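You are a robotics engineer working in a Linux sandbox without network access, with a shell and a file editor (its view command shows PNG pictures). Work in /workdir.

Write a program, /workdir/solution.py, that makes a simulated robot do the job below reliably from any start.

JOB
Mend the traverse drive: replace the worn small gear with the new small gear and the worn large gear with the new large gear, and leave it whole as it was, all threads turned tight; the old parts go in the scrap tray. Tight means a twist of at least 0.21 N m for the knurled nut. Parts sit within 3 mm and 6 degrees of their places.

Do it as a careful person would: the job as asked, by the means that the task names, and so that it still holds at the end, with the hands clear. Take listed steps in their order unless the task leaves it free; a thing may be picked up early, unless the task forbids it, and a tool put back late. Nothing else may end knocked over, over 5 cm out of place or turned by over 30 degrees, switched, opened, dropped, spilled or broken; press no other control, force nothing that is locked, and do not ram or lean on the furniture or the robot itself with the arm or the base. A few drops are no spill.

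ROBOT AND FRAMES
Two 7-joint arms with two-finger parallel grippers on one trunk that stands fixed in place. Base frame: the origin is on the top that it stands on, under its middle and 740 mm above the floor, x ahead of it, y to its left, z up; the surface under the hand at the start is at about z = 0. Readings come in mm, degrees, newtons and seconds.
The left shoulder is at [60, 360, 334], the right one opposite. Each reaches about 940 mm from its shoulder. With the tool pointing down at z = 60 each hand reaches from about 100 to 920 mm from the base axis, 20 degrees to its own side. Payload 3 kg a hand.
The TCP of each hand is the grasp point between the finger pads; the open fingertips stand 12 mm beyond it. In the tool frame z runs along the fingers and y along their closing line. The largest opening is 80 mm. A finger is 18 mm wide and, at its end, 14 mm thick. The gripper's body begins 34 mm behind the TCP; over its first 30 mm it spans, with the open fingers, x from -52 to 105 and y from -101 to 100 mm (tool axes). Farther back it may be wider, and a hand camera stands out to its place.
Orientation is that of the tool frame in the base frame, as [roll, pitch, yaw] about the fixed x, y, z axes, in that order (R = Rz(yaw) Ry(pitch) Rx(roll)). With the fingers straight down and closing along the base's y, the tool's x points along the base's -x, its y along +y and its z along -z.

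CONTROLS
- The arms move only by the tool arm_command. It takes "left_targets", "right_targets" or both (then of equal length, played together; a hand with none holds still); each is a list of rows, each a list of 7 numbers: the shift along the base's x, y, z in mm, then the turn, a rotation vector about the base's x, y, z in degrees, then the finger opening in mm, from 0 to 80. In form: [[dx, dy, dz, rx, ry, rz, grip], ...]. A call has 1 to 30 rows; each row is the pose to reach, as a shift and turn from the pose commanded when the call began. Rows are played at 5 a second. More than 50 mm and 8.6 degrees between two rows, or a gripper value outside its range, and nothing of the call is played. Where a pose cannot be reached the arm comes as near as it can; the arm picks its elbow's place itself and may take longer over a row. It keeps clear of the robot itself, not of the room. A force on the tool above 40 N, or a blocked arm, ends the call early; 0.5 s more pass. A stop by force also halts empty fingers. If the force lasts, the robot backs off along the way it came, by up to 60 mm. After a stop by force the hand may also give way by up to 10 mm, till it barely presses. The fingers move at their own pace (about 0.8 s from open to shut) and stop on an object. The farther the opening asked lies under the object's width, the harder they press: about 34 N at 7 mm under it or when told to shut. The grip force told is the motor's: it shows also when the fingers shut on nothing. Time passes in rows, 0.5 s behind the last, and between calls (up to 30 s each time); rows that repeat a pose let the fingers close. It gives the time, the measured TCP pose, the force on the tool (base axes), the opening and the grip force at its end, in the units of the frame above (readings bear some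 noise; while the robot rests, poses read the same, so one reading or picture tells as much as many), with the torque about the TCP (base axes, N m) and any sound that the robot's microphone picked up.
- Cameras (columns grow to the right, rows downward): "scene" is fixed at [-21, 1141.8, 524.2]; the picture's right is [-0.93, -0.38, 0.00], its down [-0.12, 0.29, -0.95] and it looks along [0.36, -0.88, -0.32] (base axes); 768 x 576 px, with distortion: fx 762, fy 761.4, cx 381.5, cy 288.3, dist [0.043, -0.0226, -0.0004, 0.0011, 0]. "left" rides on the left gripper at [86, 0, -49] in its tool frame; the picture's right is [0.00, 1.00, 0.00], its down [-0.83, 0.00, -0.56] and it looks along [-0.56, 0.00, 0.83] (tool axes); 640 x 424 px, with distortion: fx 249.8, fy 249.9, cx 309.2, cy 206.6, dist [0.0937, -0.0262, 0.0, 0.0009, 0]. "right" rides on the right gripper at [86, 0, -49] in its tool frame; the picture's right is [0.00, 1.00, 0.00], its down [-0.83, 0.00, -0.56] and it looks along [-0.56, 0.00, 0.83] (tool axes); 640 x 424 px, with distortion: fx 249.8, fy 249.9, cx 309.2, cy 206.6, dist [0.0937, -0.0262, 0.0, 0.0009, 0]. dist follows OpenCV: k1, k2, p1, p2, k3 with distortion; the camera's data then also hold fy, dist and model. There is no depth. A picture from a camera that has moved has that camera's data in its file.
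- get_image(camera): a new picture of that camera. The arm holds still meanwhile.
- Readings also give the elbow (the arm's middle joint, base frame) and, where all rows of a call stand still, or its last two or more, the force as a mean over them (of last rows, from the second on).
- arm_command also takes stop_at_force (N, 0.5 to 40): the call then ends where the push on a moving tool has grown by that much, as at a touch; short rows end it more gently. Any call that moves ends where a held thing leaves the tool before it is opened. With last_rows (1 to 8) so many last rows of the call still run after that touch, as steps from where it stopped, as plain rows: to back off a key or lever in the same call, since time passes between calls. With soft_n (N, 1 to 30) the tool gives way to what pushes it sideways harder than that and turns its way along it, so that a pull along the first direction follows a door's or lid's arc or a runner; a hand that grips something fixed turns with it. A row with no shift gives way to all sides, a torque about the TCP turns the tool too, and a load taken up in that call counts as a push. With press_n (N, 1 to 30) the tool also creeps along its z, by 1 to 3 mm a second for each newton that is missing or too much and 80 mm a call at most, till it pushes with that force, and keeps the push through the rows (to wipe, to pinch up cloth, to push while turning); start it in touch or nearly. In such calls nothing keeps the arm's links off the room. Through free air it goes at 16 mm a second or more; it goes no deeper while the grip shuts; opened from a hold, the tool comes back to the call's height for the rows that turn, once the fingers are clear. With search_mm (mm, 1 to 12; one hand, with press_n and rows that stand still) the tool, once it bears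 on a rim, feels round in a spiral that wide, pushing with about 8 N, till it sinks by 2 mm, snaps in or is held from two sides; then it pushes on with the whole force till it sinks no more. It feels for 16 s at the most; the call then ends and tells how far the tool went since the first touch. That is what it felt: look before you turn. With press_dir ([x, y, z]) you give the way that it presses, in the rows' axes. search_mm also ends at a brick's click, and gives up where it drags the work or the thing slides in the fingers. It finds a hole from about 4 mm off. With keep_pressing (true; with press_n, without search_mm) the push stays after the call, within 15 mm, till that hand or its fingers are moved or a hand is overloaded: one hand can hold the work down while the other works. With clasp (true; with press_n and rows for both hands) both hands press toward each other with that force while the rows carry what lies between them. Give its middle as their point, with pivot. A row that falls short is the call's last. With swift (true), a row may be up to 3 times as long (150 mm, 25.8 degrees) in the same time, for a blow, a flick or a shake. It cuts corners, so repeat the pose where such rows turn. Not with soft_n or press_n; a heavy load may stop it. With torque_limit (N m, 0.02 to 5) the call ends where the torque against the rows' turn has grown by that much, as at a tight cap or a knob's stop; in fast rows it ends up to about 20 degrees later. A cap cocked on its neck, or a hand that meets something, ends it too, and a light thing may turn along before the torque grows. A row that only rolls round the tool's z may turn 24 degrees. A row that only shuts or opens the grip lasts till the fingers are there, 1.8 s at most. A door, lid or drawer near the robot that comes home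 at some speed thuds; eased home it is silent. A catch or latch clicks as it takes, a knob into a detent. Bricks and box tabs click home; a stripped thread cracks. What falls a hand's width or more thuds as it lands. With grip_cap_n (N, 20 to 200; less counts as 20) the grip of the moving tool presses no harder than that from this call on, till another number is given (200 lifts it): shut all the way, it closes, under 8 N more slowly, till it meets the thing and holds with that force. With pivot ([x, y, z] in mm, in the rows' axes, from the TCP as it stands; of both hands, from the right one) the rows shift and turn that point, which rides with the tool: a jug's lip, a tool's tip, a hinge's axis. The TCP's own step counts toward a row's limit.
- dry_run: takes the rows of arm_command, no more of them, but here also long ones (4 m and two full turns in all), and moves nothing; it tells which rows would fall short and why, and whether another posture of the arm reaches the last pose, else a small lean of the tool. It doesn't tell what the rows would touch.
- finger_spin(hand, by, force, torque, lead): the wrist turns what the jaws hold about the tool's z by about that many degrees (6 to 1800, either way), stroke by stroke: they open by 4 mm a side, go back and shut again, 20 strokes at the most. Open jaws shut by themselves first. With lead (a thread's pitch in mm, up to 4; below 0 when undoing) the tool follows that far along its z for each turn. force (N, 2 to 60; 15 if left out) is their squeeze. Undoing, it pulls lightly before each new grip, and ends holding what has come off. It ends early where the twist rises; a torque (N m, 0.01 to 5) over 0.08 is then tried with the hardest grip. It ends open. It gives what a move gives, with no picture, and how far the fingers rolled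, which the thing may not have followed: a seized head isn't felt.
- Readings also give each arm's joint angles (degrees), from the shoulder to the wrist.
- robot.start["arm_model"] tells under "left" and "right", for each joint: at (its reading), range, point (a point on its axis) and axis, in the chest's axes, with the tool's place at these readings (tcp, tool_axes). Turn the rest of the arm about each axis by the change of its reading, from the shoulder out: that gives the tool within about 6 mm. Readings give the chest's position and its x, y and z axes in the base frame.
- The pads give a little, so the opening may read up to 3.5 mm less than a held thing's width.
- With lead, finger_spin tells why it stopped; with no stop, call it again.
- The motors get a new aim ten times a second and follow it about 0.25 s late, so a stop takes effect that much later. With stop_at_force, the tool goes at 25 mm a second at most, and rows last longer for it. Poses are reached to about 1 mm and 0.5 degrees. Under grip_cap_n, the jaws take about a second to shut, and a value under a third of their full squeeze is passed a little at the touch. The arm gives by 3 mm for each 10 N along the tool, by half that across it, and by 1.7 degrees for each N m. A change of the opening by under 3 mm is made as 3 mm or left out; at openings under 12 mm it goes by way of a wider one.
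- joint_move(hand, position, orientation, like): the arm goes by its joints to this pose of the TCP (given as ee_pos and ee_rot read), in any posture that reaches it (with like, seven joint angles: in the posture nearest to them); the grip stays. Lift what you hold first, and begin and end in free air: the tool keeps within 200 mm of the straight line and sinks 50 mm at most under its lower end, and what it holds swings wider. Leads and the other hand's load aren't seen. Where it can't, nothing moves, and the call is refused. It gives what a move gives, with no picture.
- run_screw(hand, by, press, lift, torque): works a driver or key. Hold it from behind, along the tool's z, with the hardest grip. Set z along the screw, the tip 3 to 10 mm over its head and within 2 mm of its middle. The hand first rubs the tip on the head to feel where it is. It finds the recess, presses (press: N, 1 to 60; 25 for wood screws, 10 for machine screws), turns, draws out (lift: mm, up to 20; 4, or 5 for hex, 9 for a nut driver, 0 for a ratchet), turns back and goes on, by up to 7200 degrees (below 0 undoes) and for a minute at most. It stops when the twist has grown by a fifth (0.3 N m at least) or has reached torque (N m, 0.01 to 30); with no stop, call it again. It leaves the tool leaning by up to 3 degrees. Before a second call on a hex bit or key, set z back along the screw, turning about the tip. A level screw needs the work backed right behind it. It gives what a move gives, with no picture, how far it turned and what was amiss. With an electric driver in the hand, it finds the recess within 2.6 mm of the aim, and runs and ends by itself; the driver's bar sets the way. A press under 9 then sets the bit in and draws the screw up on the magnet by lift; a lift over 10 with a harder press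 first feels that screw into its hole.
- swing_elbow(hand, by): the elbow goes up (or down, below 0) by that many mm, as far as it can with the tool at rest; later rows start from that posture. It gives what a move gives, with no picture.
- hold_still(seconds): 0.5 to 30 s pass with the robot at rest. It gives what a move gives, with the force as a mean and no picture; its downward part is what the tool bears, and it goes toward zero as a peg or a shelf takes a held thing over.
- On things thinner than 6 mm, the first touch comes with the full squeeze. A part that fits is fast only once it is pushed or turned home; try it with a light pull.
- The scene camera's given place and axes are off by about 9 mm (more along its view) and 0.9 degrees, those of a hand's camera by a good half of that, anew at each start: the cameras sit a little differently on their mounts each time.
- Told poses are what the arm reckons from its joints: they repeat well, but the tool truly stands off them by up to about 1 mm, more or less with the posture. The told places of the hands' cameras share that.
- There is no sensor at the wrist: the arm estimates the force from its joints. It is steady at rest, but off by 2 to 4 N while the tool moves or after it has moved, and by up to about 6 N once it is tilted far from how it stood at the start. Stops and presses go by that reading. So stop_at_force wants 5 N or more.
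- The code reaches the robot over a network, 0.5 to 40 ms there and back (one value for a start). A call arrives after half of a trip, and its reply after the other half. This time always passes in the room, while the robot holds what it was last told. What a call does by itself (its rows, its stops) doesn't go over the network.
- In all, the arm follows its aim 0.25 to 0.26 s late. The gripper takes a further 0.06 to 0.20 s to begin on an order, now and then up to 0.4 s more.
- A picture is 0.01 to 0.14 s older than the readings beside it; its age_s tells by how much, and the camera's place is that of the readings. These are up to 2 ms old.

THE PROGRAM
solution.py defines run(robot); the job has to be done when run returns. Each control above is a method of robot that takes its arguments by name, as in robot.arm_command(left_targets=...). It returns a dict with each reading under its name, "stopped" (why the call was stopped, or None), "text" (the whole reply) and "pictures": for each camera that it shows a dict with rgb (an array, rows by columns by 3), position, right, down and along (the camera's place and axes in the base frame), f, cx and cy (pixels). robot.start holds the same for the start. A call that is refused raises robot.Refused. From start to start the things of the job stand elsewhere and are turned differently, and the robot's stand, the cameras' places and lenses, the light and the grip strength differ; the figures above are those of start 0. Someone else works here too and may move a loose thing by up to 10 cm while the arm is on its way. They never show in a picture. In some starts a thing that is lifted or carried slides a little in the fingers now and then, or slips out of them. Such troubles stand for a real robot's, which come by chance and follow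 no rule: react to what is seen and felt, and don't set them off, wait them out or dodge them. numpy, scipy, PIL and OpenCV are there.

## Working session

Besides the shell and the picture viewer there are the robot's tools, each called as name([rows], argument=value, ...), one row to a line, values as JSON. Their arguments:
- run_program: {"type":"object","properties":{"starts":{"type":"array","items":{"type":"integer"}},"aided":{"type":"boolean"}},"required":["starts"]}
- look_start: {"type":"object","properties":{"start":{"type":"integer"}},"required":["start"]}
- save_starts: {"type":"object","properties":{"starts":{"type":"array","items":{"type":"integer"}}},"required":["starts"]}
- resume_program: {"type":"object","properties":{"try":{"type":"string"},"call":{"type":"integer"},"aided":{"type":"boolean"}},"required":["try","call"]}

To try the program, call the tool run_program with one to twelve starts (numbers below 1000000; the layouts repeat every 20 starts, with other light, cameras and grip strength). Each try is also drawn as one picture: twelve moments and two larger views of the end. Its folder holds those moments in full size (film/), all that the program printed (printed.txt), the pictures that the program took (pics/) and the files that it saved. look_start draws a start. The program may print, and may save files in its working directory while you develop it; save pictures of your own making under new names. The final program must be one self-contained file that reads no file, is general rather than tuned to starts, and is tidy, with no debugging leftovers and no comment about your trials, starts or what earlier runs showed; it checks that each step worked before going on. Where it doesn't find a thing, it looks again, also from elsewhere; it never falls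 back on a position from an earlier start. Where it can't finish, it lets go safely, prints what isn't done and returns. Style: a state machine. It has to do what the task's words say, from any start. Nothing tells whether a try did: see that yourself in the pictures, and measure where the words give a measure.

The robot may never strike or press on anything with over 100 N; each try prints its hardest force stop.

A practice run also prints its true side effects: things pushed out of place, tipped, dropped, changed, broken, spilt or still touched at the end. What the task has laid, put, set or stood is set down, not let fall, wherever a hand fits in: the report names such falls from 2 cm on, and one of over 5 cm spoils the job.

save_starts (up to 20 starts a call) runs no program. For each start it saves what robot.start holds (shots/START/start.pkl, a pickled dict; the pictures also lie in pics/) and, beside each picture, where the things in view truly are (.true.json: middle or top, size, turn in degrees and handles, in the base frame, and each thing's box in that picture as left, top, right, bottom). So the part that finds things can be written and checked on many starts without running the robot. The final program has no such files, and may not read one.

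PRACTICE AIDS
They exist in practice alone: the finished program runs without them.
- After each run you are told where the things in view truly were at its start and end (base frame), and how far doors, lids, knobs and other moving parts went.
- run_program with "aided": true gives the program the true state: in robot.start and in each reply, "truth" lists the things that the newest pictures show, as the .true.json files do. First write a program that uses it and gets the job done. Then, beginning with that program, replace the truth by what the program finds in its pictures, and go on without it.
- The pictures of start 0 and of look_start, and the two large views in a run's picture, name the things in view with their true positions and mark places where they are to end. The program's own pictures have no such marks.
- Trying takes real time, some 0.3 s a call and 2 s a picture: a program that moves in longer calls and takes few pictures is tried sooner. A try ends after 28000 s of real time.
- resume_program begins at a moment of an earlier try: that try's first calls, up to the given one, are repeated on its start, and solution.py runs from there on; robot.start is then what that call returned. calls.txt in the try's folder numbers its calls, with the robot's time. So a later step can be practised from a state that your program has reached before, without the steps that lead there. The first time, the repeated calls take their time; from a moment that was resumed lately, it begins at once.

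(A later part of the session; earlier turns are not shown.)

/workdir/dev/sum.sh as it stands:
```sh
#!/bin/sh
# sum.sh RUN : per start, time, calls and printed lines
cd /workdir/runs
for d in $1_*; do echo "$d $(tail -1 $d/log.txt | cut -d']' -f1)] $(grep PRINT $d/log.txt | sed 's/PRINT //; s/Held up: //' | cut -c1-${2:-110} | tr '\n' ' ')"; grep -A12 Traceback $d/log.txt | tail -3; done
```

run_program(starts=[137,12,4,119,141,145,151,153,154,155,156,157], aided=true)

```text
start 137: the program ran to its end; ended at 1279 s after 441 calls; force stops 0; side effects: none; picture: runs/042_start137/film.png
truly, at the start (base frame, mm): brass pinion middle [270.0, -34.0, 30.0], turned -90.0 degrees; small gear middle [186.0, 19.0, 12.0], turned 157.0 degrees; large gear middle [176.0, 181.0, 12.0], turned -92.0 degrees; shaft bridge middle [270.0, -80.0, 57.0], turned -90.0 degrees; knurled nut middle [270.0, 14.0, 59.0], turned -90.0 degrees; knurled nut middle [270.0, -174.0, 59.0], turned -90.0 degrees; worn small gear middle [270.0, -68.0, 30.0], turned -90.0 degrees; worn large gear middle [270.0, -114.0, 30.0], turned -90.0 degrees; scrap tray top [320.0, -420.0, 4.0], turned -90.0 degrees; leaflet middle [640.0, 37.0, 133.0], turned -83.0 degrees; scrap tray middle [320.0, -420.0, 18.0], turned -90.0 degrees
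truly, at the end (base frame, mm): brass pinion middle [270.0, -34.0, 30.0], turned -87.0 degrees; small gear middle [270.0, -68.0, 30.0], turned -110.0 degrees; large gear middle [270.0, -115.0, 30.0], turned -77.0 degrees; shaft bridge middle [269.0, -80.0, 57.0], turned -90.0 degrees; knurled nut middle [270.0, 14.0, 60.0], turned -124.0 degrees; knurled nut middle [270.0, -174.0, 59.0], turned -126.0 degrees; worn small gear middle [372.0, -435.0, 16.0], turned -167.0 degrees; worn large gear middle [347.0, -388.0, 16.0], turned -95.0 degrees; scrap tray top [320.0, -420.0, 4.0], turned -90.0 degrees; scrap tray middle [320.0, -420.0, 18.0], turned -90.0 degrees
The drive is mended.

start 12: the program ran to its end; ended at 1429 s after 491 calls; force stops 0; side effects: none; picture: runs/042_start12/film.png
truly, at the start (base frame, mm): brass pinion middle [270.0, 116.0, 30.0], turned -90.0 degrees; small gear middle [355.0, 77.0, 12.0], turned 88.0 degrees; large gear middle [236.0, 302.0, 24.0], turned -77.0 degrees; shaft bridge middle [270.0, 70.0, 57.0], turned -90.0 degrees; knurled nut middle [270.0, 164.0, 59.0], turned -90.0 degrees; knurled nut middle [270.0, -24.0, 59.0], turned -90.0 degrees; worn small gear middle [270.0, 82.0, 30.0], turned -90.0 degrees; worn large gear middle [270.0, 36.0, 30.0], turned -90.0 degrees; scrap tray top [320.0, -270.0, 4.0], turned -90.0 degrees; leaflet middle [676.0, 165.0, 133.0], turned -89.0 degrees; spares board middle [321.0, 309.0, 12.0], turned -95.0 degrees; scrap tray middle [320.0, -270.0, 18.0], turned -90.0 degrees
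truly, at the end (base frame, mm): brass pinion middle [270.0, 116.0, 30.0], turned -85.0 degrees; small gear middle [270.0, 82.0, 30.0], turned -6.0 degrees; large gear middle [270.0, 36.0, 30.0], turned -84.0 degrees; shaft bridge middle [271.0, 71.0, 57.0], turned -90.0 degrees; knurled nut middle [270.0, 164.0, 60.0], turned -56.0 degrees; knurled nut middle [270.0, -24.0, 59.0], turned 99.0 degrees; worn small gear middle [373.0, -254.0, 16.0], turned -53.0 degrees; worn large gear middle [295.0, -237.0, 16.0], turned -84.0 degrees; scrap tray top [320.0, -270.0, 4.0], turned -90.0 degrees; scrap tray middle [320.0, -270.0, 18.0], turned -90.0 degrees; dished disc middle [320.0, -997.0, 25.0], turned -90.0 degrees
Held up: the new large gear is held awkwardly and has to be taken anew.
The drive is mended.

start 4: the program ran to its end; ended at 1318 s after 447 calls; force stops 0; side effects: none; picture: runs/042_start4/film.png
truly, at the start (base frame, mm): brass pinion middle [320.0, 66.0, 30.0], turned -90.0 degrees; small gear middle [249.0, 124.0, 12.0], turned -116.0 degrees; large gear middle [364.0, 432.0, 12.0], turned -37.0 degrees; shaft bridge middle [320.0, 20.0, 57.0], turned -90.0 degrees; knurled nut middle [320.0, 114.0, 59.0], turned -90.0 degrees; knurled nut middle [320.0, -74.0, 59.0], turned -90.0 degrees; worn small gear middle [320.0, 32.0, 30.0], turned -90.0 degrees; worn large gear middle [320.0, -15.0, 30.0], turned -90.0 degrees; scrap tray top [370.0, -320.0, 4.0], turned -90.0 degrees; leaflet middle [690.0, -2.0, 133.0], turned -94.0 degrees; spares board middle [280.0, 355.0, 12.0], turned -92.0 degrees; scrap tray middle [370.0, -320.0, 18.0], turned -90.0 degrees
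truly, at the end (base frame, mm): brass pinion middle [320.0, 66.0, 30.0], turned -88.0 degrees; small gear middle [320.0, 32.0, 30.0], turned -5.0 degrees; large gear middle [320.0, -15.0, 30.0], turned -42.0 degrees; shaft bridge middle [320.0, 19.0, 57.0], turned -90.0 degrees; knurled nut middle [320.0, 114.0, 60.0], turned 112.0 degrees; knurled nut middle [320.0, -74.0, 59.0], turned 140.0 degrees; worn small gear middle [422.0, -304.0, 16.0], turned -46.0 degrees; worn large gear middle [396.0, -353.0, 16.0], turned -89.0 degrees; scrap tray top [370.0, -320.0, 4.0], turned -90.0 degrees; scrap tray middle [370.0, -320.0, 18.0], turned -90.0 degrees; leaflet middle [690.0, -2.0, 133.0], turned -94.0 degrees
The drive is mended.

start 119: the program ran to its end; ended at 1241 s after 431 calls; force stops 0; side effects: none; picture: runs/042_start119/film.png
truly, at the start (base frame, mm): brass pinion middle [320.0, 16.0, 30.0], turned -90.0 degrees; small gear middle [248.0, 86.0, 12.0], turned -125.0 degrees; large gear middle [347.0, 333.0, 24.0], turned -71.0 degrees; shaft bridge middle [320.0, -30.0, 57.0], turned -90.0 degrees; knurled nut middle [320.0, 64.0, 59.0], turned -90.0 degrees; knurled nut middle [320.0, -124.0, 59.0], turned -90.0 degrees; worn small gear middle [320.0, -18.0, 30.0], turned -90.0 degrees; worn large gear middle [320.0, -65.0, 30.0], turned -90.0 degrees; leaflet middle [694.0, -101.0, 133.0], turned -89.0 degrees; scrap tray middle [370.0, -370.0, 18.0], turned -90.0 degrees; spares board middle [331.0, 298.0, 12.0], turned -89.0 degrees
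truly, at the end (base frame, mm): brass pinion middle [320.0, 16.0, 30.0], turned -85.0 degrees; small gear middle [320.0, -18.0, 30.0], turned -7.0 degrees; large gear middle [320.0, -64.0, 30.0], turned -27.0 degrees; shaft bridge middle [320.0, -30.0, 57.0], turned -90.0 degrees; knurled nut middle [320.0, 64.0, 60.0], turned -55.0 degrees; knurled nut middle [320.0, -124.0, 59.0], turned 58.0 degrees; worn small gear middle [423.0, -354.0, 16.0], turned -46.0 degrees; worn large gear middle [396.0, -403.0, 16.0], turned -89.0 degrees; scrap tray top [370.0, -370.0, 4.0], turned -90.0 degrees; scrap tray middle [370.0, -370.0, 18.0], turned -90.0 degrees; leaflet middle [694.0, -101.0, 133.0], turned -89.0 degrees
The drive is mended.

start 141: the program ran to its end; ended at 1294 s after 446 calls; force stops 0; side effects: none; picture: runs/042_start141/film.png
truly, at the start (base frame, mm): brass pinion middle [220.0, 116.0, 30.0], turned -90.0 degrees; small gear middle [342.0, 283.0, 12.0], turned -32.0 degrees; large gear middle [126.0, 193.0, 12.0], turned 8.0 degrees; shaft bridge middle [220.0, 70.0, 57.0], turned -90.0 degrees; knurled nut middle [220.0, 164.0, 59.0], turned -90.0 degrees; knurled nut middle [220.0, -24.0, 59.0], turned -90.0 degrees; worn small gear middle [220.0, 82.0, 30.0], turned -90.0 degrees; worn large gear middle [220.0, 35.0, 30.0], turned -90.0 degrees; leaflet middle [547.0, 34.0, 133.0], turned -99.0 degrees; spares board middle [349.0, 370.0, 12.0], turned -68.0 degrees
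truly, at the end (base frame, mm): brass pinion middle [220.0, 116.0, 30.0], turned -90.0 degrees; small gear middle [220.0, 82.0, 30.0], turned -54.0 degrees; large gear middle [220.0, 36.0, 30.0], turned 8.0 degrees; shaft bridge middle [220.0, 71.0, 57.0], turned -90.0 degrees; knurled nut middle [220.0, 164.0, 60.0], turned 36.0 degrees; knurled nut middle [220.0, -24.0, 59.0], turned 78.0 degrees; worn small gear middle [296.0, -239.0, 16.0], turned -74.0 degrees; worn large gear middle [322.0, -286.0, 16.0], turned -125.0 degrees; scrap tray top [270.0, -270.0, 4.0], turned -90.0 degrees; leaflet middle [547.0, 34.0, 133.0], turned -99.0 degrees; scrap tray middle [270.0, -270.0, 18.0], turned -90.0 degrees; dished disc middle [270.0, -997.0, 25.0], turned -90.0 degrees
The drive is mended.

start 145: the program ran to its end; ended at 1532 s after 2295 calls; force stops 0; side effects: none; picture: runs/042_start145/film.png
truly, at the start (base frame, mm): small gear middle [261.0, 174.0, 12.0], turned -137.0 degrees; large gear middle [272.0, 287.0, 24.0], turned 81.0 degrees; shaft bridge middle [220.0, 20.0, 57.0], turned -90.0 degrees; knurled nut middle [220.0, 114.0, 59.0], turned -90.0 degrees; knurled nut middle [220.0, -74.0, 59.0], turned -90.0 degrees; worn small gear middle [220.0, 32.0, 30.0], turned -90.0 degrees; worn large gear middle [220.0, -15.0, 30.0], turned -90.0 degrees; scrap tray top [270.0, -320.0, 4.0], turned -90.0 degrees; leaflet middle [504.0, 36.0, 133.0], turned -82.0 degrees; spares board middle [252.0, 334.0, 12.0], turned -102.0 degrees
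truly, at the end (base frame, mm): brass pinion middle [220.0, 66.0, 30.0], turned -92.0 degrees; small gear middle [220.0, 32.0, 30.0], turned -123.0 degrees; large gear middle [220.0, -14.0, 30.0], turned 6.0 degrees; shaft bridge middle [221.0, 20.0, 57.0], turned -90.0 degrees; knurled nut middle [412.0, -105.0, 8.0], turned -82.0 degrees; knurled nut middle [339.0, -121.0, 8.0], turned -116.0 degrees; worn small gear middle [310.0, -290.0, 16.0], turned -74.0 degrees; worn large gear middle [323.0, -337.0, 16.0], turned -2.0 degrees; scrap tray top [270.0, -320.0, 4.0], turned -90.0 degrees; leaflet middle [504.0, 36.0, 133.0], turned -82.0 degrees; scrap tray middle [270.0, -320.0, 18.0], turned -90.0 degrees
Held up: the bridge slipped out of the fingers.
Held up: the nut at the pinion's end is held awkwardly and has to be taken anew.
Held up: no hand reaches the seat of the nut at the pinion's end.
Held up: the right arm fell short.
Held up: the right arm fell short.
Held up: no hand reaches the seat of the nut at the pinion's end.
Held up: the right arm fell short.
Held up: no hand reaches the seat of the nut at the pinion's end.
Held up: the right arm fell short.
Held up: the nut at the pinion's end is held awkwardly and has to be taken anew.
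Held up: the right arm fell short.
Held up: the right arm fell short.
Held up: no hand reaches the seat of the nut at the pinion's end.
Held up: no hand reaches the seat of the nut at the pinion's end.
Held up: the right arm fell short.
Held up: the right arm fell short.
Not done: the nut at the pinion's end is not fitted.
Not done: the nut at the far end is not fitted.

start 151: the program ran to its end; ended at 1351 s after 484 calls; force stops 0; side effects: none; picture: runs/042_start151/film.png
truly, at the start (base frame, mm): small gear middle [220.0, 345.0, 24.0], turned -114.0 degrees; large gear middle [421.0, 210.0, 12.0], turned 81.0 degrees; shaft bridge middle [270.0, 20.0, 57.0], turned -90.0 degrees; knurled nut middle [270.0, 114.0, 59.0], turned -90.0 degrees; knurled nut middle [270.0, -74.0, 59.0], turned -90.0 degrees; worn small gear middle [270.0, 32.0, 30.0], turned -90.0 degrees; worn large gear middle [270.0, -15.0, 30.0], turned -90.0 degrees; scrap tray top [320.0, -320.0, 4.0], turned -90.0 degrees; leaflet middle [597.0, -126.0, 133.0], turned -73.0 degrees; spares board middle [234.0, 334.0, 12.0], turned -73.0 degrees
truly, at the end (base frame, mm): brass pinion middle [270.0, 66.0, 30.0], turned -89.0 degrees; small gear middle [270.0, 32.0, 30.0], turned 141.0 degrees; large gear middle [270.0, -14.0, 30.0], turned 51.0 degrees; shaft bridge middle [270.0, 20.0, 57.0], turned -90.0 degrees; knurled nut middle [270.0, 114.0, 60.0], turned -21.0 degrees; knurled nut middle [270.0, -74.0, 59.0], turned 89.0 degrees; worn small gear middle [333.0, -288.0, 16.0], turned -66.0 degrees; worn large gear middle [359.0, -336.0, 16.0], turned -98.0 degrees; scrap tray top [320.0, -320.0, 4.0], turned -90.0 degrees; leaflet middle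 [597.0, -126.0, 133.0], turned -73.0 degrees; scrap tray middle [320.0, -320.0, 18.0], turned -90.0 degrees
Held up: the new small gear is held awkwardly and has to be taken anew.
The drive is mended.

start 153: the program ran to its end; ended at 1334 s after 482 calls; force stops 0; side effects: none; picture: runs/042_start153/film.png
truly, at the start (base frame, mm): brass pinion middle [270.0, 16.0, 30.0], turned -90.0 degrees; small gear middle [347.0, 96.0, 12.0], turned -43.0 degrees; large gear middle [436.0, 132.0, 12.0], turned -132.0 degrees; shaft bridge middle [270.0, -30.0, 57.0], turned -90.0 degrees; knurled nut middle [270.0, 64.0, 59.0], turned -90.0 degrees; knurled nut middle [270.0, -124.0, 59.0], turned -90.0 degrees; worn small gear middle [270.0, -18.0, 30.0], turned -90.0 degrees; worn large gear middle [270.0, -64.0, 30.0], turned -90.0 degrees; scrap tray top [320.0, -370.0, 4.0], turned -90.0 degrees; leaflet middle [538.0, -186.0, 133.0], turned -87.0 degrees; scrap tray middle [320.0, -370.0, 18.0], turned -90.0 degrees
truly, at the end (base frame, mm): brass pinion middle [270.0, 16.0, 30.0], turned -72.0 degrees; small gear middle [270.0, -18.0, 30.0], turned -51.0 degrees; large gear middle [270.0, -65.0, 30.0], turned -52.0 degrees; shaft bridge middle [269.0, -30.0, 57.0], turned -90.0 degrees; knurled nut middle [270.0, 64.0, 60.0], turned -133.0 degrees; knurled nut middle [270.0, -124.0, 59.0], turned -25.0 degrees; worn small gear middle [373.0, -385.0, 16.0], turned -52.0 degrees; worn large gear middle [346.0, -338.0, 16.0], turned -82.0 degrees; scrap tray top [320.0, -370.0, 4.0], turned -90.0 degrees; leaflet middle [538.0, -186.0, 133.0], turned -87.0 degrees; scrap tray middle [320.0, -370.0, 18.0], turned -90.0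 degrees
Held up: the nut at the pinion's end slipped out of the fingers.
Held up: the nut at the pinion's end is not on its seat.
The drive is mended.

start 154: the program ran to its end; ended at 1372 s after 463 calls; force stops 0; side effects: none; picture: runs/042_start154/film.png
truly, at the start (base frame, mm): brass pinion middle [320.0, 66.0, 30.0], turned -90.0 degrees; small gear middle [477.0, 194.0, 12.0], turned 111.0 degrees; large gear middle [378.0, 184.0, 12.0], turned 40.0 degrees; shaft bridge middle [320.0, 20.0, 57.0], turned -90.0 degrees; knurled nut middle [320.0, 114.0, 59.0], turned -90.0 degrees; knurled nut middle [320.0, -74.0, 59.0], turned -90.0 degrees; worn small gear middle [320.0, 32.0, 30.0], turned -90.0 degrees; worn large gear middle [320.0, -14.0, 30.0], turned -90.0 degrees; scrap tray top [370.0, -320.0, 4.0], turned -90.0 degrees; leaflet middle [624.0, 26.0, 133.0], turned -91.0 degrees; spares board middle [370.0, 300.0, 12.0], turned -90.0 degrees; scrap tray middle [370.0, -320.0, 18.0], turned -90.0 degrees
truly, at the end (base frame, mm): brass pinion middle [320.0, 66.0, 30.0], turned -90.0 degrees; small gear middle [320.0, 32.0, 30.0], turned -162.0 degrees; large gear middle [320.0, -14.0, 30.0], turned 60.0 degrees; shaft bridge middle [320.0, 20.0, 57.0], turned -90.0 degrees; knurled nut middle [320.0, 114.0, 60.0], turned -132.0 degrees; knurled nut middle [320.0, -74.0, 59.0], turned 40.0 degrees; worn small gear middle [422.0, -305.0, 16.0], turned -53.0 degrees; worn large gear middle [396.0, -351.0, 16.0], turned -98.0 degrees; scrap tray top [370.0, -320.0, 4.0], turned -90.0 degrees; leaflet middle [624.0, 26.0, 133.0], turned -91.0 degrees; scrap tray middle [370.0, -320.0, 18.0], turned -90.0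 degrees
The drive is mended.

start 155: the program ran to its end; ended at 1340 s after 477 calls; force stops 0; side effects: none; picture: runs/042_start155/film.png
truly, at the start (base frame, mm): small gear middle [256.0, 316.0, 24.0], turned 121.0 degrees; large gear middle [178.0, 121.0, 12.0], turned 42.0 degrees; shaft bridge middle [270.0, 20.0, 57.0], turned -90.0 degrees; knurled nut middle [270.0, 114.0, 59.0], turned -90.0 degrees; knurled nut middle [270.0, -74.0, 59.0], turned -90.0 degrees; worn small gear middle [270.0, 32.0, 30.0], turned -90.0 degrees; worn large gear middle [270.0, -15.0, 30.0], turned -90.0 degrees; scrap tray top [320.0, -320.0, 4.0], turned -90.0 degrees; leaflet middle [662.0, 71.0, 133.0], turned -92.0 degrees; spares board middle [304.0, 287.0, 12.0], turned -69.0 degrees; scrap tray middle [320.0, -320.0, 18.0], turned -90.0 degrees
truly, at the end (base frame, mm): brass pinion middle [270.0, 66.0, 30.0], turned -86.0 degrees; small gear middle [270.0, 32.0, 30.0], turned 121.0 degrees; large gear middle [270.0, -14.0, 30.0], turned -46.0 degrees; shaft bridge middle [270.0, 20.0, 57.0], turned -90.0 degrees; knurled nut middle [270.0, 114.0, 60.0], turned 22.0 degrees; knurled nut middle [270.0, -74.0, 59.0], turned -3.0 degrees; worn small gear middle [332.0, -288.0, 16.0], turned -67.0 degrees; worn large gear middle [359.0, -335.0, 16.0], turned -96.0 degrees; scrap tray top [320.0, -320.0, 4.0], turned -90.0 degrees; scrap tray middle [320.0, -320.0, 18.0], turned -90.0 degrees; leaflet middle [662.0, 71.0, 133.0], turned -92.0 degrees
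Held up: the new small gear is held awkwardly and has to be taken anew.
The drive is mended.

start 156: the program ran to its end; ended at 1320 s after 444 calls; force stops 0; side effects: none; picture: runs/042_start156/film.png
truly, at the start (base frame, mm): brass pinion middle [320.0, 116.0, 30.0], turned -90.0 degrees; small gear middle [460.0, 116.0, 12.0], turned -146.0 degrees; large gear middle [397.0, 454.0, 18.0], turned -105.0 degrees; shaft bridge middle [320.0, 70.0, 57.0], turned -90.0 degrees; knurled nut middle [320.0, 164.0, 59.0], turned -90.0 degrees; knurled nut middle [320.0, -24.0, 59.0], turned -90.0 degrees; worn small gear middle [320.0, 82.0, 30.0], turned -90.0 degrees; worn large gear middle [320.0, 35.0, 30.0], turned -90.0 degrees; scrap tray top [370.0, -270.0, 4.0], turned -90.0 degrees; leaflet middle [667.0, 31.0, 133.0], turned -70.0 degrees; spares board middle [405.0, 380.0, 12.0], turned -82.0 degrees
truly, at the end (base frame, mm): brass pinion middle [320.0, 116.0, 30.0], turned -66.0 degrees; small gear middle [320.0, 82.0, 30.0], turned -56.0 degrees; large gear middle [320.0, 35.0, 30.0], turned -128.0 degrees; shaft bridge middle [320.0, 70.0, 57.0], turned -90.0 degrees; knurled nut middle [320.0, 164.0, 60.0], turned 103.0 degrees; knurled nut middle [320.0, -24.0, 59.0], turned 126.0 degrees; worn small gear middle [409.0, -241.0, 16.0], turned -83.0 degrees; worn large gear middle [409.0, -301.0, 16.0], turned -83.0 degrees; scrap tray top [370.0, -270.0, 4.0], turned -90.0 degrees; scrap tray middle [370.0, -270.0, 18.0], turned -90.0 degrees; leaflet middle [667.0, 31.0, 133.0], turned -70.0 degrees
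The drive is mended.

start 157: the program ran to its end; ended at 1303 s after 450 calls; force stops 0; side effects: none; picture: runs/042_start157/film.png
truly, at the start (base frame, mm): small gear middle [186.0, 19.0, 12.0], turned 157.0 degrees; large gear middle [176.0, 181.0, 12.0], turned -92.0 degrees; shaft bridge middle [270.0, -80.0, 57.0], turned -90.0 degrees; knurled nut middle [270.0, 14.0, 59.0], turned -90.0 degrees; knurled nut middle [270.0, -174.0, 59.0], turned -90.0 degrees; worn small gear middle [270.0, -68.0, 30.0], turned -90.0 degrees; worn large gear middle [270.0, -114.0, 30.0], turned -90.0 degrees; scrap tray top [320.0, -420.0, 4.0], turned -90.0 degrees; leaflet middle [640.0, 37.0, 133.0], turned -83.0 degrees; scrap tray middle [320.0, -420.0, 18.0], turned -90.0 degrees; spares board middle [320.0, 200.0, 12.0], turned -90.0 degrees
truly, at the end (base frame, mm): brass pinion middle [270.0, -34.0, 30.0], turned -75.0 degrees; small gear middle [270.0, -68.0, 30.0], turned -100.0 degrees; large gear middle [270.0, -114.0, 30.0], turned -39.0 degrees; shaft bridge middle [270.0, -79.0, 57.0], turned -90.0 degrees; knurled nut middle [270.0, 14.0, 60.0], turned -26.0 degrees; knurled nut middle [270.0, -174.0, 59.0], turned -165.0 degrees; worn small gear middle [373.0, -436.0, 16.0], turned -54.0 degrees; worn large gear middle [360.0, -388.0, 16.0], turned -82.0 degrees; scrap tray top [320.0, -420.0, 4.0], turned -90.0 degrees; scrap tray middle [320.0, -420.0, 18.0], turned -90.0 degrees
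The drive is mended.
```

```bash
cd /workdir && dev/sum.sh 042 90 | cut -c1-400; grep -n "STATE\|PRINT" runs/042_start145/log.txt | sed -n '22,75p' | cut -c1-150
```

```text
042_start119 [1240 c430] [1240 c430] The drive is mended. 
042_start12 [1429 c490] [847 c294] the new large gear is held awkwardly and has to be taken anew. [1429 c490] The drive is mended. 
042_start137 [1278 c440] [1278 c440] The drive is mended. 
042_start141 [1294 c445] [1294 c445] The drive is mended. 
042_start145 [1532 c2294] [651 c168] the bridge slipped out of the fingers. [968 c374] the nut at the pinion's end is held awkwardly and has to be taken anew. [1019 c450] no hand reaches the seat of the nut at the pinion's end. [1074 c687] the right arm fell short. [1104 c918] the right arm fell short. [1131 c982] no hand reaches the seat of the nut at the pinion's end. [1188 c1220] the right arm 
042_start151 [1351 c483] [729 c250] the new small gear is held awkwardly and has to be taken anew. [1351 c483] The drive is mended. 
042_start153 [1334 c481] [831 c324] the nut at the pinion's end slipped out of the fingers. [855 c341] the nut at the pinion's end is not on its seat. [1334 c481] The drive is mended. 
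042_start154 [1372 c462] [1372 c462] The drive is mended. 
042_start155 [1340 c476] [710 c247] the new small gear is held awkwardly and has to be taken anew. [1340 c476] The drive is mended. 
042_start156 [1320 c443] [1320 c443] The drive is mended. 
042_start157 [1303 c449] [1303 c449] The drive is mended. 
042_start4 [1318 c446] [1318 c446] The drive is mended. 
352:[859 c296] STATE CHECK_SEAT new small gear
356:[859 c297] STATE FIND new large gear
366:[863 c302] STATE PICK_UP new large gear
380:[884 c314] STATE SEAT new large gear
393:[904 c326] STATE CHECK_SEAT new large gear
397:[904 c327] STATE FIND bridge
403:[908 c332] STATE PICK_UP bridge
417:[925 c344] STATE SEAT bridge
429:[941 c355] STATE CHECK_SEAT bridge
433:[941 c356] STATE FIND nut at the pinion's end
439:[944 c360] STATE PICK_UP nut at the pinion's end
454:[968 c374] PRINT Held up: the nut at the pinion's end is held awkwardly and has to be taken anew.
455:[968 c374] STATE PUT_ASIDE nut at the pinion's end
471:[994 c388] STATE FIND nut at the pinion's end
492:[999 c408] STATE PICK_UP nut at the pinion's end
505:[1019 c419] STATE START_NUT nut at the pinion's end
536:[1019 c450] PRINT Held up: no hand reaches the seat of the nut at the pinion's end.
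537:[1019 c450] STATE PUT_ASIDE nut at the pinion's end
553:[1046 c464] STATE FIND nut at the pinion's end
777:[1074 c687] PRINT Held up: the right arm fell short.
778:[1074 c687] STATE RECOVER nut at the pinion's end
786:[1077 c694] STATE FIND nut at the pinion's end
1011:[1104 c918] PRINT Held up: the right arm fell short.
1012:[1104 c918] STATE RECOVER nut at the pinion's end
1020:[1107 c925] STATE FIND nut at the pinion's end
1035:[1110 c939] STATE PICK_UP nut at the pinion's end
1049:[1130 c951] STATE START_NUT nut at the pinion's end
1081:[1131 c982] PRINT Held up: no hand reaches the seat of the nut at the pinion's end.
1082:[1131 c982] STATE PUT_ASIDE nut at the pinion's end
1102:[1159 c999] STATE FIND nut at the pinion's end
1324:[1188 c1220] PRINT Held up: the right arm fell short.
1325:[1188 c1220] STATE RECOVER nut at the pinion's end
1332:[1190 c1226] STATE FIND nut at the pinion's end
1337:[1192 c1230] STATE PICK_UP nut at the pinion's end
1356:[1212 c1247] STATE START_NUT nut at the pinion's end
1388:[1214 c1278] PRINT Held up: no hand reaches the seat of the nut at the pinion's end.
1389:[1214 c1278] STATE PUT_ASIDE nut at the pinion's end
1406:[1239 c1292] STATE FIND nut at the pinion's end
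1628:[1267 c1513] PRINT Held up: the right arm fell short.
1629:[1267 c1513] STATE RECOVER nut at the pinion's end
1636:[1270 c1519] STATE FIND nut at the pinion's end
1641:[1272 c1523] STATE PICK_UP nut at the pinion's end
1675:[1293 c1555] PRINT Held up: the nut at the pinion's end is held awkwardly and has to be taken anew.
1676:[1293 c1555] STATE PUT_ASIDE nut at the pinion's end
1692:[1317 c1569] STATE FIND nut at the pinion's end
1916:[1346 c1792] PRINT Held up: the right arm fell short.
1917:[1346 c1792] STATE RECOVER nut at the pinion's end
1924:[1348 c1798] STATE FIND nut at the pinion's end
2147:[1374 c2020] PRINT Held up: the right arm fell short.
2148:[1374 c2020] STATE RECOVER nut at the pinion's end
2156:[1377 c2027] STATE FIND nut at the pinion's end
2186:[1382 c2056] STATE PICK_UP nut at the pinion's end
2200:[1405 c2068] STATE START_NUT nut at the pinion's end
2231:[1405 c2099] PRINT Held up: no hand reaches the seat of the nut at the pinion's end.
```

```bash
cd /workdir && for s in 156 153 157; do echo == $s; python3 dev/tv.py 042_start$s "brass pinion" | cut -c1-160 | awk '{k=$0; sub(/^[^ ]+ /,"",k); print}' | tail -22; done | head -70; cat dev/tv.py
```

```text
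== 156
v001 SURVEY None [([320.0, 116.0, 30.0], 0)]
== 153
v001 SURVEY None [([270.0, 16.0, 30.0], 0)]
== 157
v006 CALIBRATE None [([270.0, -34.0, 30.0], 0)]
import sys,pickle,glob
d,n=sys.argv[1],sys.argv[2]; last=None
for f in sorted(glob.glob(f'/workdir/runs/{d}/v*.pkl')):
    r=pickle.load(open(f,'rb'))
    t=[(t['centre'],t['tilt']) for t in r['truth'] or [] if t['name']==n and 'centre' in t]
    if t and t!=last: print(f[-8:-4],r['state'],r['part'],t); last=t
```

```bash
cd /workdir && sed -n '433,800p' runs/042_start145/log.txt | awk '/dry short/{n++; if(n<=2) print; next} {if(n>2) print "   ... "n" dry short"; n=0; print}' | cut -c1-250
```

```text
[941 c356] STATE FIND nut at the pinion's end
[942 c357]    arm_co r 1  (219.5,8.4,120.3 h-0.2 t0.2) F [-0.5, 0.3, -1.0] w 59.7 q [31, 1, 34, 156, -1, 23, -112]
[944 c359]    arm_co r 8  (365.0,-44.5,97.4 h-0.3 t30.3) F [0.4, -0.2, 0.4] w 59.7 q [29, 10, 15, 148, -92, 23, -47]
[944 c360]   view 60
[944 c360]   sight v60 [('(412.8,-106.5,-2.3 h0.0 t2.5)', 0.88), ('(403.5,-42.9,3.0 h0.0 t1.8)', 0.79)]
[944 c360]   part (403.5,-42.9,3.0 h0.0 t1.8)
[944 c360] STATE PICK_UP nut at the pinion's end
[949 c361]    arm_co r 1  (365.0,-44.5,97.4 h-0.3 t30.3) F [0.1, -0.3, 0.2] w 44.6 q [29, 10, 15, 148, -92, 23, -47]
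[955 c364]    arm_co r 30  (394.7,-43.8,102.3 h195.1 t16.8) F [0.2, -1.2, 0.1] w 44.6 q [26, 11, 11, 147, -60, 10, 79]
[956 c365]    arm_co r 2  (394.1,-44.5,68.5 h195.1 t16.8) F [-0.9, -0.2, -0.7] w 44.6 q [29, 18, 5, 144, -74, 8, 92]
[956 c366]   view 61
[956 c366]   fit v61 4 (403.5,-42.9,3.0 h0.0 t0.0) -> (402.4,-42.9,0.4 h0.0 t0.0) d [-1.03, -0.06, -2.58] r [0.0, 0.0, 0.0] s 0.97
[957 c367]    arm_co r 2  (395.1,-45.8,68.9 h195.1 t15.0) F [-0.6, 0.1, -1.9] w 44.6 q [27, 18, 8, 144, -67, 8, 85]
[958 c368]    arm_co r 2  (395.4,-43.3,69.1 h195.1 t15.0) F [-0.4, -0.3, -2.0] w 44.6 q [27, 18, 8, 144, -67, 8, 85]
[959 c369]    arm_co r 2  (395.4,-45.3,68.0 h195.1 t15.0) F [-0.9, 0.0, -1.2] w 44.6 q [27, 18, 8, 144, -67, 8, 86]
[964 c370]    arm_co r 19 {'stop_at_force': 8} (394.9,-44.8,21.0 h194.6 t14.9) F [-1.8, -0.8, 0.6] w 44.6 q [35, 27, 0, 138, -84, 4, 103]
[965 c371]    arm_co r 1  (394.9,-44.8,21.0 h194.6 t14.9) F [-1.5, -0.8, 0.7] w 28.6 q [35, 27, 0, 138, -84, 4, 103]
[966 c372]    arm_co r 2  (394.9,-44.8,21.0 h194.6 t14.9) F [-1.8, -0.7, 0.7] w 28.6 q [35, 27, 0, 138, -84, 4, 103]
[968 c373]    arm_co r 7  (394.9,-44.8,51.2 h194.6 t14.9) F [0.1, -0.8, -1.1] w 28.6 q [31, 21, 3, 142, -72, 6, 92]
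[968 c374]   view 62
[968 c374]   best v62 (-2.1,0.0,22.3 h194.1 t14.9) d [-0.4, -0.25, -0.28] r [-0.0, -0.2, 0.0] s 0.85
[968 c374] PRINT Held up: the nut at the pinion's end is held awkwardly and has to be taken anew.
[968 c374] STATE PUT_ASIDE nut at the pinion's end
[968 c375]   view 63
[968 c375]   best v63 (-2.1,0.0,22.3 h194.1 t14.9) d [-0.33, -0.21, -0.23] r [-0.0, -0.1, -0.0] s 0.82
[980 c378]    arm_co r 24  (324.1,-87.1,55.7 h-60.1 t14.6) F [-0.8, 0.1, -0.7] w 28.6 q [27, 28, 4, 129, -148, -24, 62]
[980 c379]   view 64
[980 c379]   best v64 (-2.1,0.0,22.3 h194.1 t14.9) d [-0.06, 0.11, -0.14] r [-0.0, -0.1, 0.0] s 0.83
[982 c380]    arm_co r 2  (324.1,-87.1,55.7 h-59.6 t14.6) F [-0.7, 0.5, -0.3] w 28.6 q [27, 28, 4, 129, -148, -24, 61]
[982 c381]    arm_co r 2  (323.2,-86.1,55.5 h-60.1 t14.9) F [-0.5, 0.1, -0.1] w 28.6 q [27, 29, 4, 129, -148, -25, 62]
[983 c382]    arm_co r 2  (324.6,-87.1,56.1 h-60.1 t15.0) F [-0.5, 0.4, -0.7] w 28.6 q [26, 28, 4, 129, -147, -24, 61]
[989 c383]    arm_co r 24 {'stop_at_force': 6} (324.1,-86.2,21.1 h-60.1 t14.6) F [-0.7, 0.5, 0.3] w 28.6 q [25, 34, 5, 128, -146, -21, 58] stopped in row 24 (right hand): the force on the tool changed by as much as was asked; the commanded pose now l
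[990 c384]    arm_co r 3 {'stop_at_force': 6} (324.0,-86.2,21.1 h-60.1 t14.6) F [-0.4, 0.2, 0.3] w 28.6 q [25, 34, 5, 128, -146, -21, 58] stopped in row 3 (right hand): the force on the tool changed by as much as was asked; the commanded pose now lie
[991 c385]    arm_co r 1  (323.9,-86.2,21.0 h-60.1 t14.6) F [-0.5, 0.4, -0.3] w 44.6 q [25, 34, 5, 128, -146, -21, 58]
[992 c386]    arm_co r 1  (324.0,-86.2,21.1 h-60.1 t14.6) F [-0.6, 0.5, 0.0] w 44.6 q [25, 34, 5, 128, -146, -21, 58]
[994 c387]    arm_co r 9  (323.7,-86.5,65.9 h-60.1 t14.6) F [0.1, -0.1, -1.3] w 44.6 q [30, 27, 1, 130, -147, -26, 61]
[994 c388]   view 65
[994 c388]   part (320.1,-79.6,0.0 h0.0 t0.0)
[994 c388] STATE FIND nut at the pinion's end
[995 c389]    arm_co r 1  (323.7,-86.5,65.8 h-60.1 t14.6) F [0.1, 0.0, -1.3] w 59.5 q [30, 27, 1, 130, -147, -26, 61]
[995 c391]   dry short right hand would fall short: row 2, 3 (row 2: joint 5, 6 at its end (1 is at the shoulder); short by 5.0 mm and 8.0 degrees; another posture of the arm reaches 
[995 c392]   dry short right hand would fall short: row 2, 3, 4 (row 2: joint 5, 6 at its end (1 is at the shoulder); short by 1.0 mm and 6.0 degrees; another posture of the arm reach
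   ... 15 dry short
[999 c407]    arm_co r 9  (317.6,-78.4,106.7 h-30.0 t10.0) F [0.0, -0.6, -1.1] w 59.5 q [89, 27, -42, 127, -164, -31, 67]
[999 c408]   view 66
[999 c408]   sight v66 [('(412.3,-105.5,0.9 h0.0 t1.2)', 0.78), ('(319.4,-79.7,-0.7 h0.0 t0.7)', 1.0)]
[999 c408]   part (319.4,-79.7,-0.7 h0.0 t0.7)
[999 c408] STATE PICK_UP nut at the pinion's end
[1007 c409]    arm_co r 1  (317.6,-78.4,106.6 h-30.0 t10.0) F [0.1, -0.7, -0.9] w 44.6 q [89, 27, -42, 127, -164, -31, 67]
[1009 c411]    arm_co r 7  (318.8,-78.5,59.3 h-44.9 t0.4) F [-1.0, -0.1, 0.7] w 44.6 q [68, 30, -27, 126, -151, -29, 64]
[1009 c412]   view 67
[1009 c412]   fit v67 4 (319.4,-79.7,-0.7 h0.0 t0.0) -> (319.7,-79.9,-0.2 h0.0 t0.0) d [0.34, -0.2, 0.53] r [0.0, 0.0, 0.0] s 0.94
[1010 c413]    arm_co r 2  (319.6,-80.7,59.2 h-44.9 t0.1) F [-1.2, -0.2, -0.5] w 44.6 q [67, 30, -26, 126, -151, -28, 63]
[1011 c414]    arm_co r 2  (319.7,-79.6,59.2 h-44.9 t0.1) F [-1.1, -0.3, -0.6] w 44.6 q [67, 30, -26, 126, -151, -28, 63]
[1015 c415]    arm_co r 18 {'stop_at_force': 8} (320.0,-79.7,14.3 h-45.0 t0.1) F [-0.6, 0.0, 0.9] w 44.6 q [62, 36, -21, 125, -147, -23, 58]
[1017 c416]    arm_co r 1  (320.3,-79.6,15.8 h-44.9 t0.4) F [-0.4, 0.0, 3.6] w 29.0 q [63, 36, -22, 125, -147, -24, 59]
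[1018 c417]    arm_co r 2  (320.3,-79.6,15.8 h-44.9 t0.4) F [-0.6, 0.3, 3.1] w 29.0 q [63, 36, -22, 125, -147, -24, 59]
[1019 c418]    arm_co r 6  (320.3,-79.8,45.1 h-44.9 t0.4) F [-1.1, 0.4, -1.6] w 29.0 q [66, 32, -26, 126, -149, -27, 61]
[1019 c419]   view 68
[1019 c419]   best v68 (-0.3,-0.1,15.8 h-44.9 t0.4) d [0.1, 0.19, 0.28] r [-0.0, -0.6, -0.0] s 0.74
[1019 c419] STATE START_NUT nut at the pinion's end
[1019 c421]   dry short right hand would fall short: row 2, 3, 4, 5, 6, 7, 8, 9, 10, 11, 12, 13, 14 (row 2: joint 5, 6 at its end (1 is at the shoulder); short by 12.0 mm and 4.0 degre
[1019 c422]   dry short right hand would fall short: row 5, 6, 7, 8, 9, 10, 11, 12, 13, 14, 15, 16 (row 5: joint 5, 6 at its end (1 is at the shoulder); short by 112.0 mm and 1.0 degre
   ... 30 dry short
[1019 c450] PRINT Held up: no hand reaches the seat of the nut at the pinion's end.
[1019 c450] STATE PUT_ASIDE nut at the pinion's end
[1019 c451]   view 69
[1019 c451]   best v69 (-0.3,-0.1,15.8 h-44.9 t0.4) d [0.17, 0.18, 0.32] r [-0.0, -0.4, -0.0] s 0.74
[1033 c454]    arm_co r 7  (319.8,-39.4,50.7 h-30.3 t0.6) F [-0.3, -1.2, 0.9] w 29.0 q [69, 35, -24, 119, -153, -30, 55]
[1033 c455]   view 70
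[1033 c455]   best v70 (-0.3,-0.1,15.8 h-44.9 t0.4) d [0.18, 0.2, 0.08] r [-0.0, -0.5, 0.0] s 0.77
[1034 c456]    arm_co r 2  (320.7,-40.7,51.0 h-29.8 t0.6) F [-0.7, -0.6, 0.5] w 29.0 q [69, 35, -24, 119, -153, -30, 55]
[1035 c457]    arm_co r 2  (319.8,-39.3,50.7 h-30.3 t0.9) F [-0.4, -1.1, 0.4] w 29.0 q [70, 35, -25, 119, -153, -31, 56]
[1036 c458]    arm_co r 2  (319.7,-39.4,50.6 h-29.7 t0.9) F [0.1, -0.9, 0.5] w 29.0 q [70, 35, -25, 119, -153, -30, 55]
[1041 c459]    arm_co r 23 {'stop_at_force': 6} (319.7,-40.1,16.0 h-30.2 t0.9) F [0.0, 0.1, 0.4] w 29.0 q [67, 39, -22, 118, -150, -27, 53] stopped in row 23 (right hand): the force on the tool changed by as much as was asked; the commanded pose now 
[1042 c460]    arm_co r 3 {'stop_at_force': 6} (319.8,-39.8,16.0 h-30.1 t0.8) F [0.2, -0.1, 0.1] w 29.0 q [68, 39, -24, 118, -148, -27, 50] stopped in row 3 (right hand): the force on the tool changed by as much as was asked; the commanded pose now l
[1043 c461]    arm_co r 1  (319.8,-39.9,15.9 h-30.1 t0.8) F [0.3, -0.2, -0.4] w 45.0 q [68, 39, -24, 118, -148, -27, 50]
[1044 c462]    arm_co r 1  (319.8,-39.8,16.0 h-30.1 t0.8) F [0.1, -0.3, -0.4] w 45.0 q [68, 39, -24, 118, -148, -27, 50]
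[1046 c463]    arm_co r 9  (319.8,-40.3,61.3 h-30.1 t0.8) F [0.1, 0.5, -1.2] w 45.0 q [73, 34, -29, 120, -150, -32, 53]
[1046 c464]   view 71
[1046 c464]   part (319.8,-40.0,0.0 h0.0 t0.0)
[1046 c464] STATE FIND nut at the pinion's end
[1048 c465]    arm_co r 1  (319.9,-40.3,61.1 h-30.1 t0.8) F [0.2, 0.7, -1.2] w 59.8 q [73, 34, -29, 120, -150, -32, 53]
[1048 c466]   dry short right hand would fall short: row 1 (row 1: joint 5, 6 at its end (1 is at the shoulder); short by 12.0 mm and 1.0 degrees; another posture of the arm reaches th
[1048 c467]   dry short right hand would fall short: row 1, 2 (row 1: joint 5, 6 at its end (1 is at the shoulder); short by 12.0 mm and 1.0 degrees; another posture of the arm reaches
   ... 5 dry short
[1049 c471]    swing_ r 0 {'by': 200} (319.9,-40.3,61.2 h-30.1 t0.8) F [0.1, 0.6, -1.2] w 59.8 q [73, 34, -29, 120, -150, -32, 53] right hand out of reach, approached as far as the arm can: row 1
[1049 c472]   dry short right hand would fall short: row 1, 2 (row 1: joint 5, 6 at its end (1 is at the shoulder); short by 12.0 mm and 1.0 degrees; another posture of the arm reaches
[1049 c473]   dry short right hand would fall short: row 1, 2, 3 (row 1: joint 5, 6 at its end (1 is at the shoulder); short by 12.0 mm and 1.0 degrees; another posture of the arm reac
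   ... 205 dry short
[1073 c677]    swing_ r 0 {'by': 200} (319.9,-40.3,61.2 h-30.1 t0.8) F [0.3, 0.5, -1.1] w 59.8 q [73, 34, -29, 120, -150, -32, 53] right hand out of reach, approached as far as the arm can: row 1
[1073 c678]   dry short right hand would fall short: row 1, 2, 3, 4, 5, 6 (row 1: joint 5, 6 at its end (1 is at the shoulder); short by 12.0 mm and 1.0 degrees; another posture of the
[1073 c679]   dry short right hand would fall short: row 1, 2, 3, 4, 5, 6, 7, 8, 9 (row 1: joint 5, 6 at its end (1 is at the shoulder); short by 12.0 mm and 1.0 degrees; another postu
   ... 9 dry short
[1074 c687]    arm_co r 11  (319.3,-41.7,88.2 h-30.2 t1.1) F [-1.0, 0.8, -1.2] w 59.8 q [67, 29, -20, 120, -163, -32, 65] right hand out of reach, approached as far as the arm can: row 2 (row 2: joint 5, 6 at its end (1 is at the shoulder); short by 
[1074 c687] PRINT Held up: the right arm fell short.
[1074 c687] STATE RECOVER nut at the pinion's end
[1076 c688]    hold_s r 0 {'seconds': 1.0} (319.2,-41.6,88.2 h-30.2 t1.1) F [-1.1, 0.7, -1.1] w 59.8 q [67, 29, -20, 120, -163, -32, 65]
[1076 c689]   dry short right hand would fall short: row 1, 2 (row 1: joint 5, 6 at its end (1 is at the shoulder); short by 7.0 mm and 0.0 degrees; another posture of the arm reaches 
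[1076 c690]   dry short right hand would fall short: row 1, 2 (row 1: joint 5, 6 at its end (1 is at the shoulder); short by 42.0 mm and 1.0 degrees; another posture of the arm reaches
   ... 5 dry short
[1077 c694]    swing_ r 0 {'by': 200} (319.2,-41.6,88.2 h-30.2 t1.1) F [-1.0, 0.8, -1.1] w 59.8 q [67, 29, -20, 120, -163, -32, 65] right hand out of reach, approached as far as the arm can: row 1
[1077 c694] STATE FIND nut at the pinion's end
[1077 c695]   dry short right hand would fall short: row 1 (row 1: joint 5, 6 at its end (1 is at the shoulder); short by 7.0 mm and 0.0 degrees; another posture of the arm reaches the
[1077 c696]   dry short right hand would fall short: row 1, 2 (row 1: joint 5, 6 at its end (1 is at the shoulder); short by 7.0 mm and 0.0 degrees; another posture of the arm reaches 
   ... 6 dry short
[1079 c701]    swing_ r 0 {'by': 200} (319.2,-41.6,88.2 h-30.2 t1.1) F [-1.0, 0.8, -1.1] w 59.8 q [67, 29, -20, 120, -163, -32, 65] right hand out of reach, approached as far as the arm can: row 1
[1079 c702]   dry short right hand would fall short: row 1, 2 (row 1: joint 5, 6 at its end (1 is at the shoulder); short by 7.0 mm and 0.0 degrees; another posture of the arm reaches 
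[1079 c703]   dry short right hand would fall short: row 1, 2, 3 (row 1: joint 5, 6 at its end (1 is at the shoulder); short by 7.0 mm and 0.0 degrees; another posture of the arm reach
```

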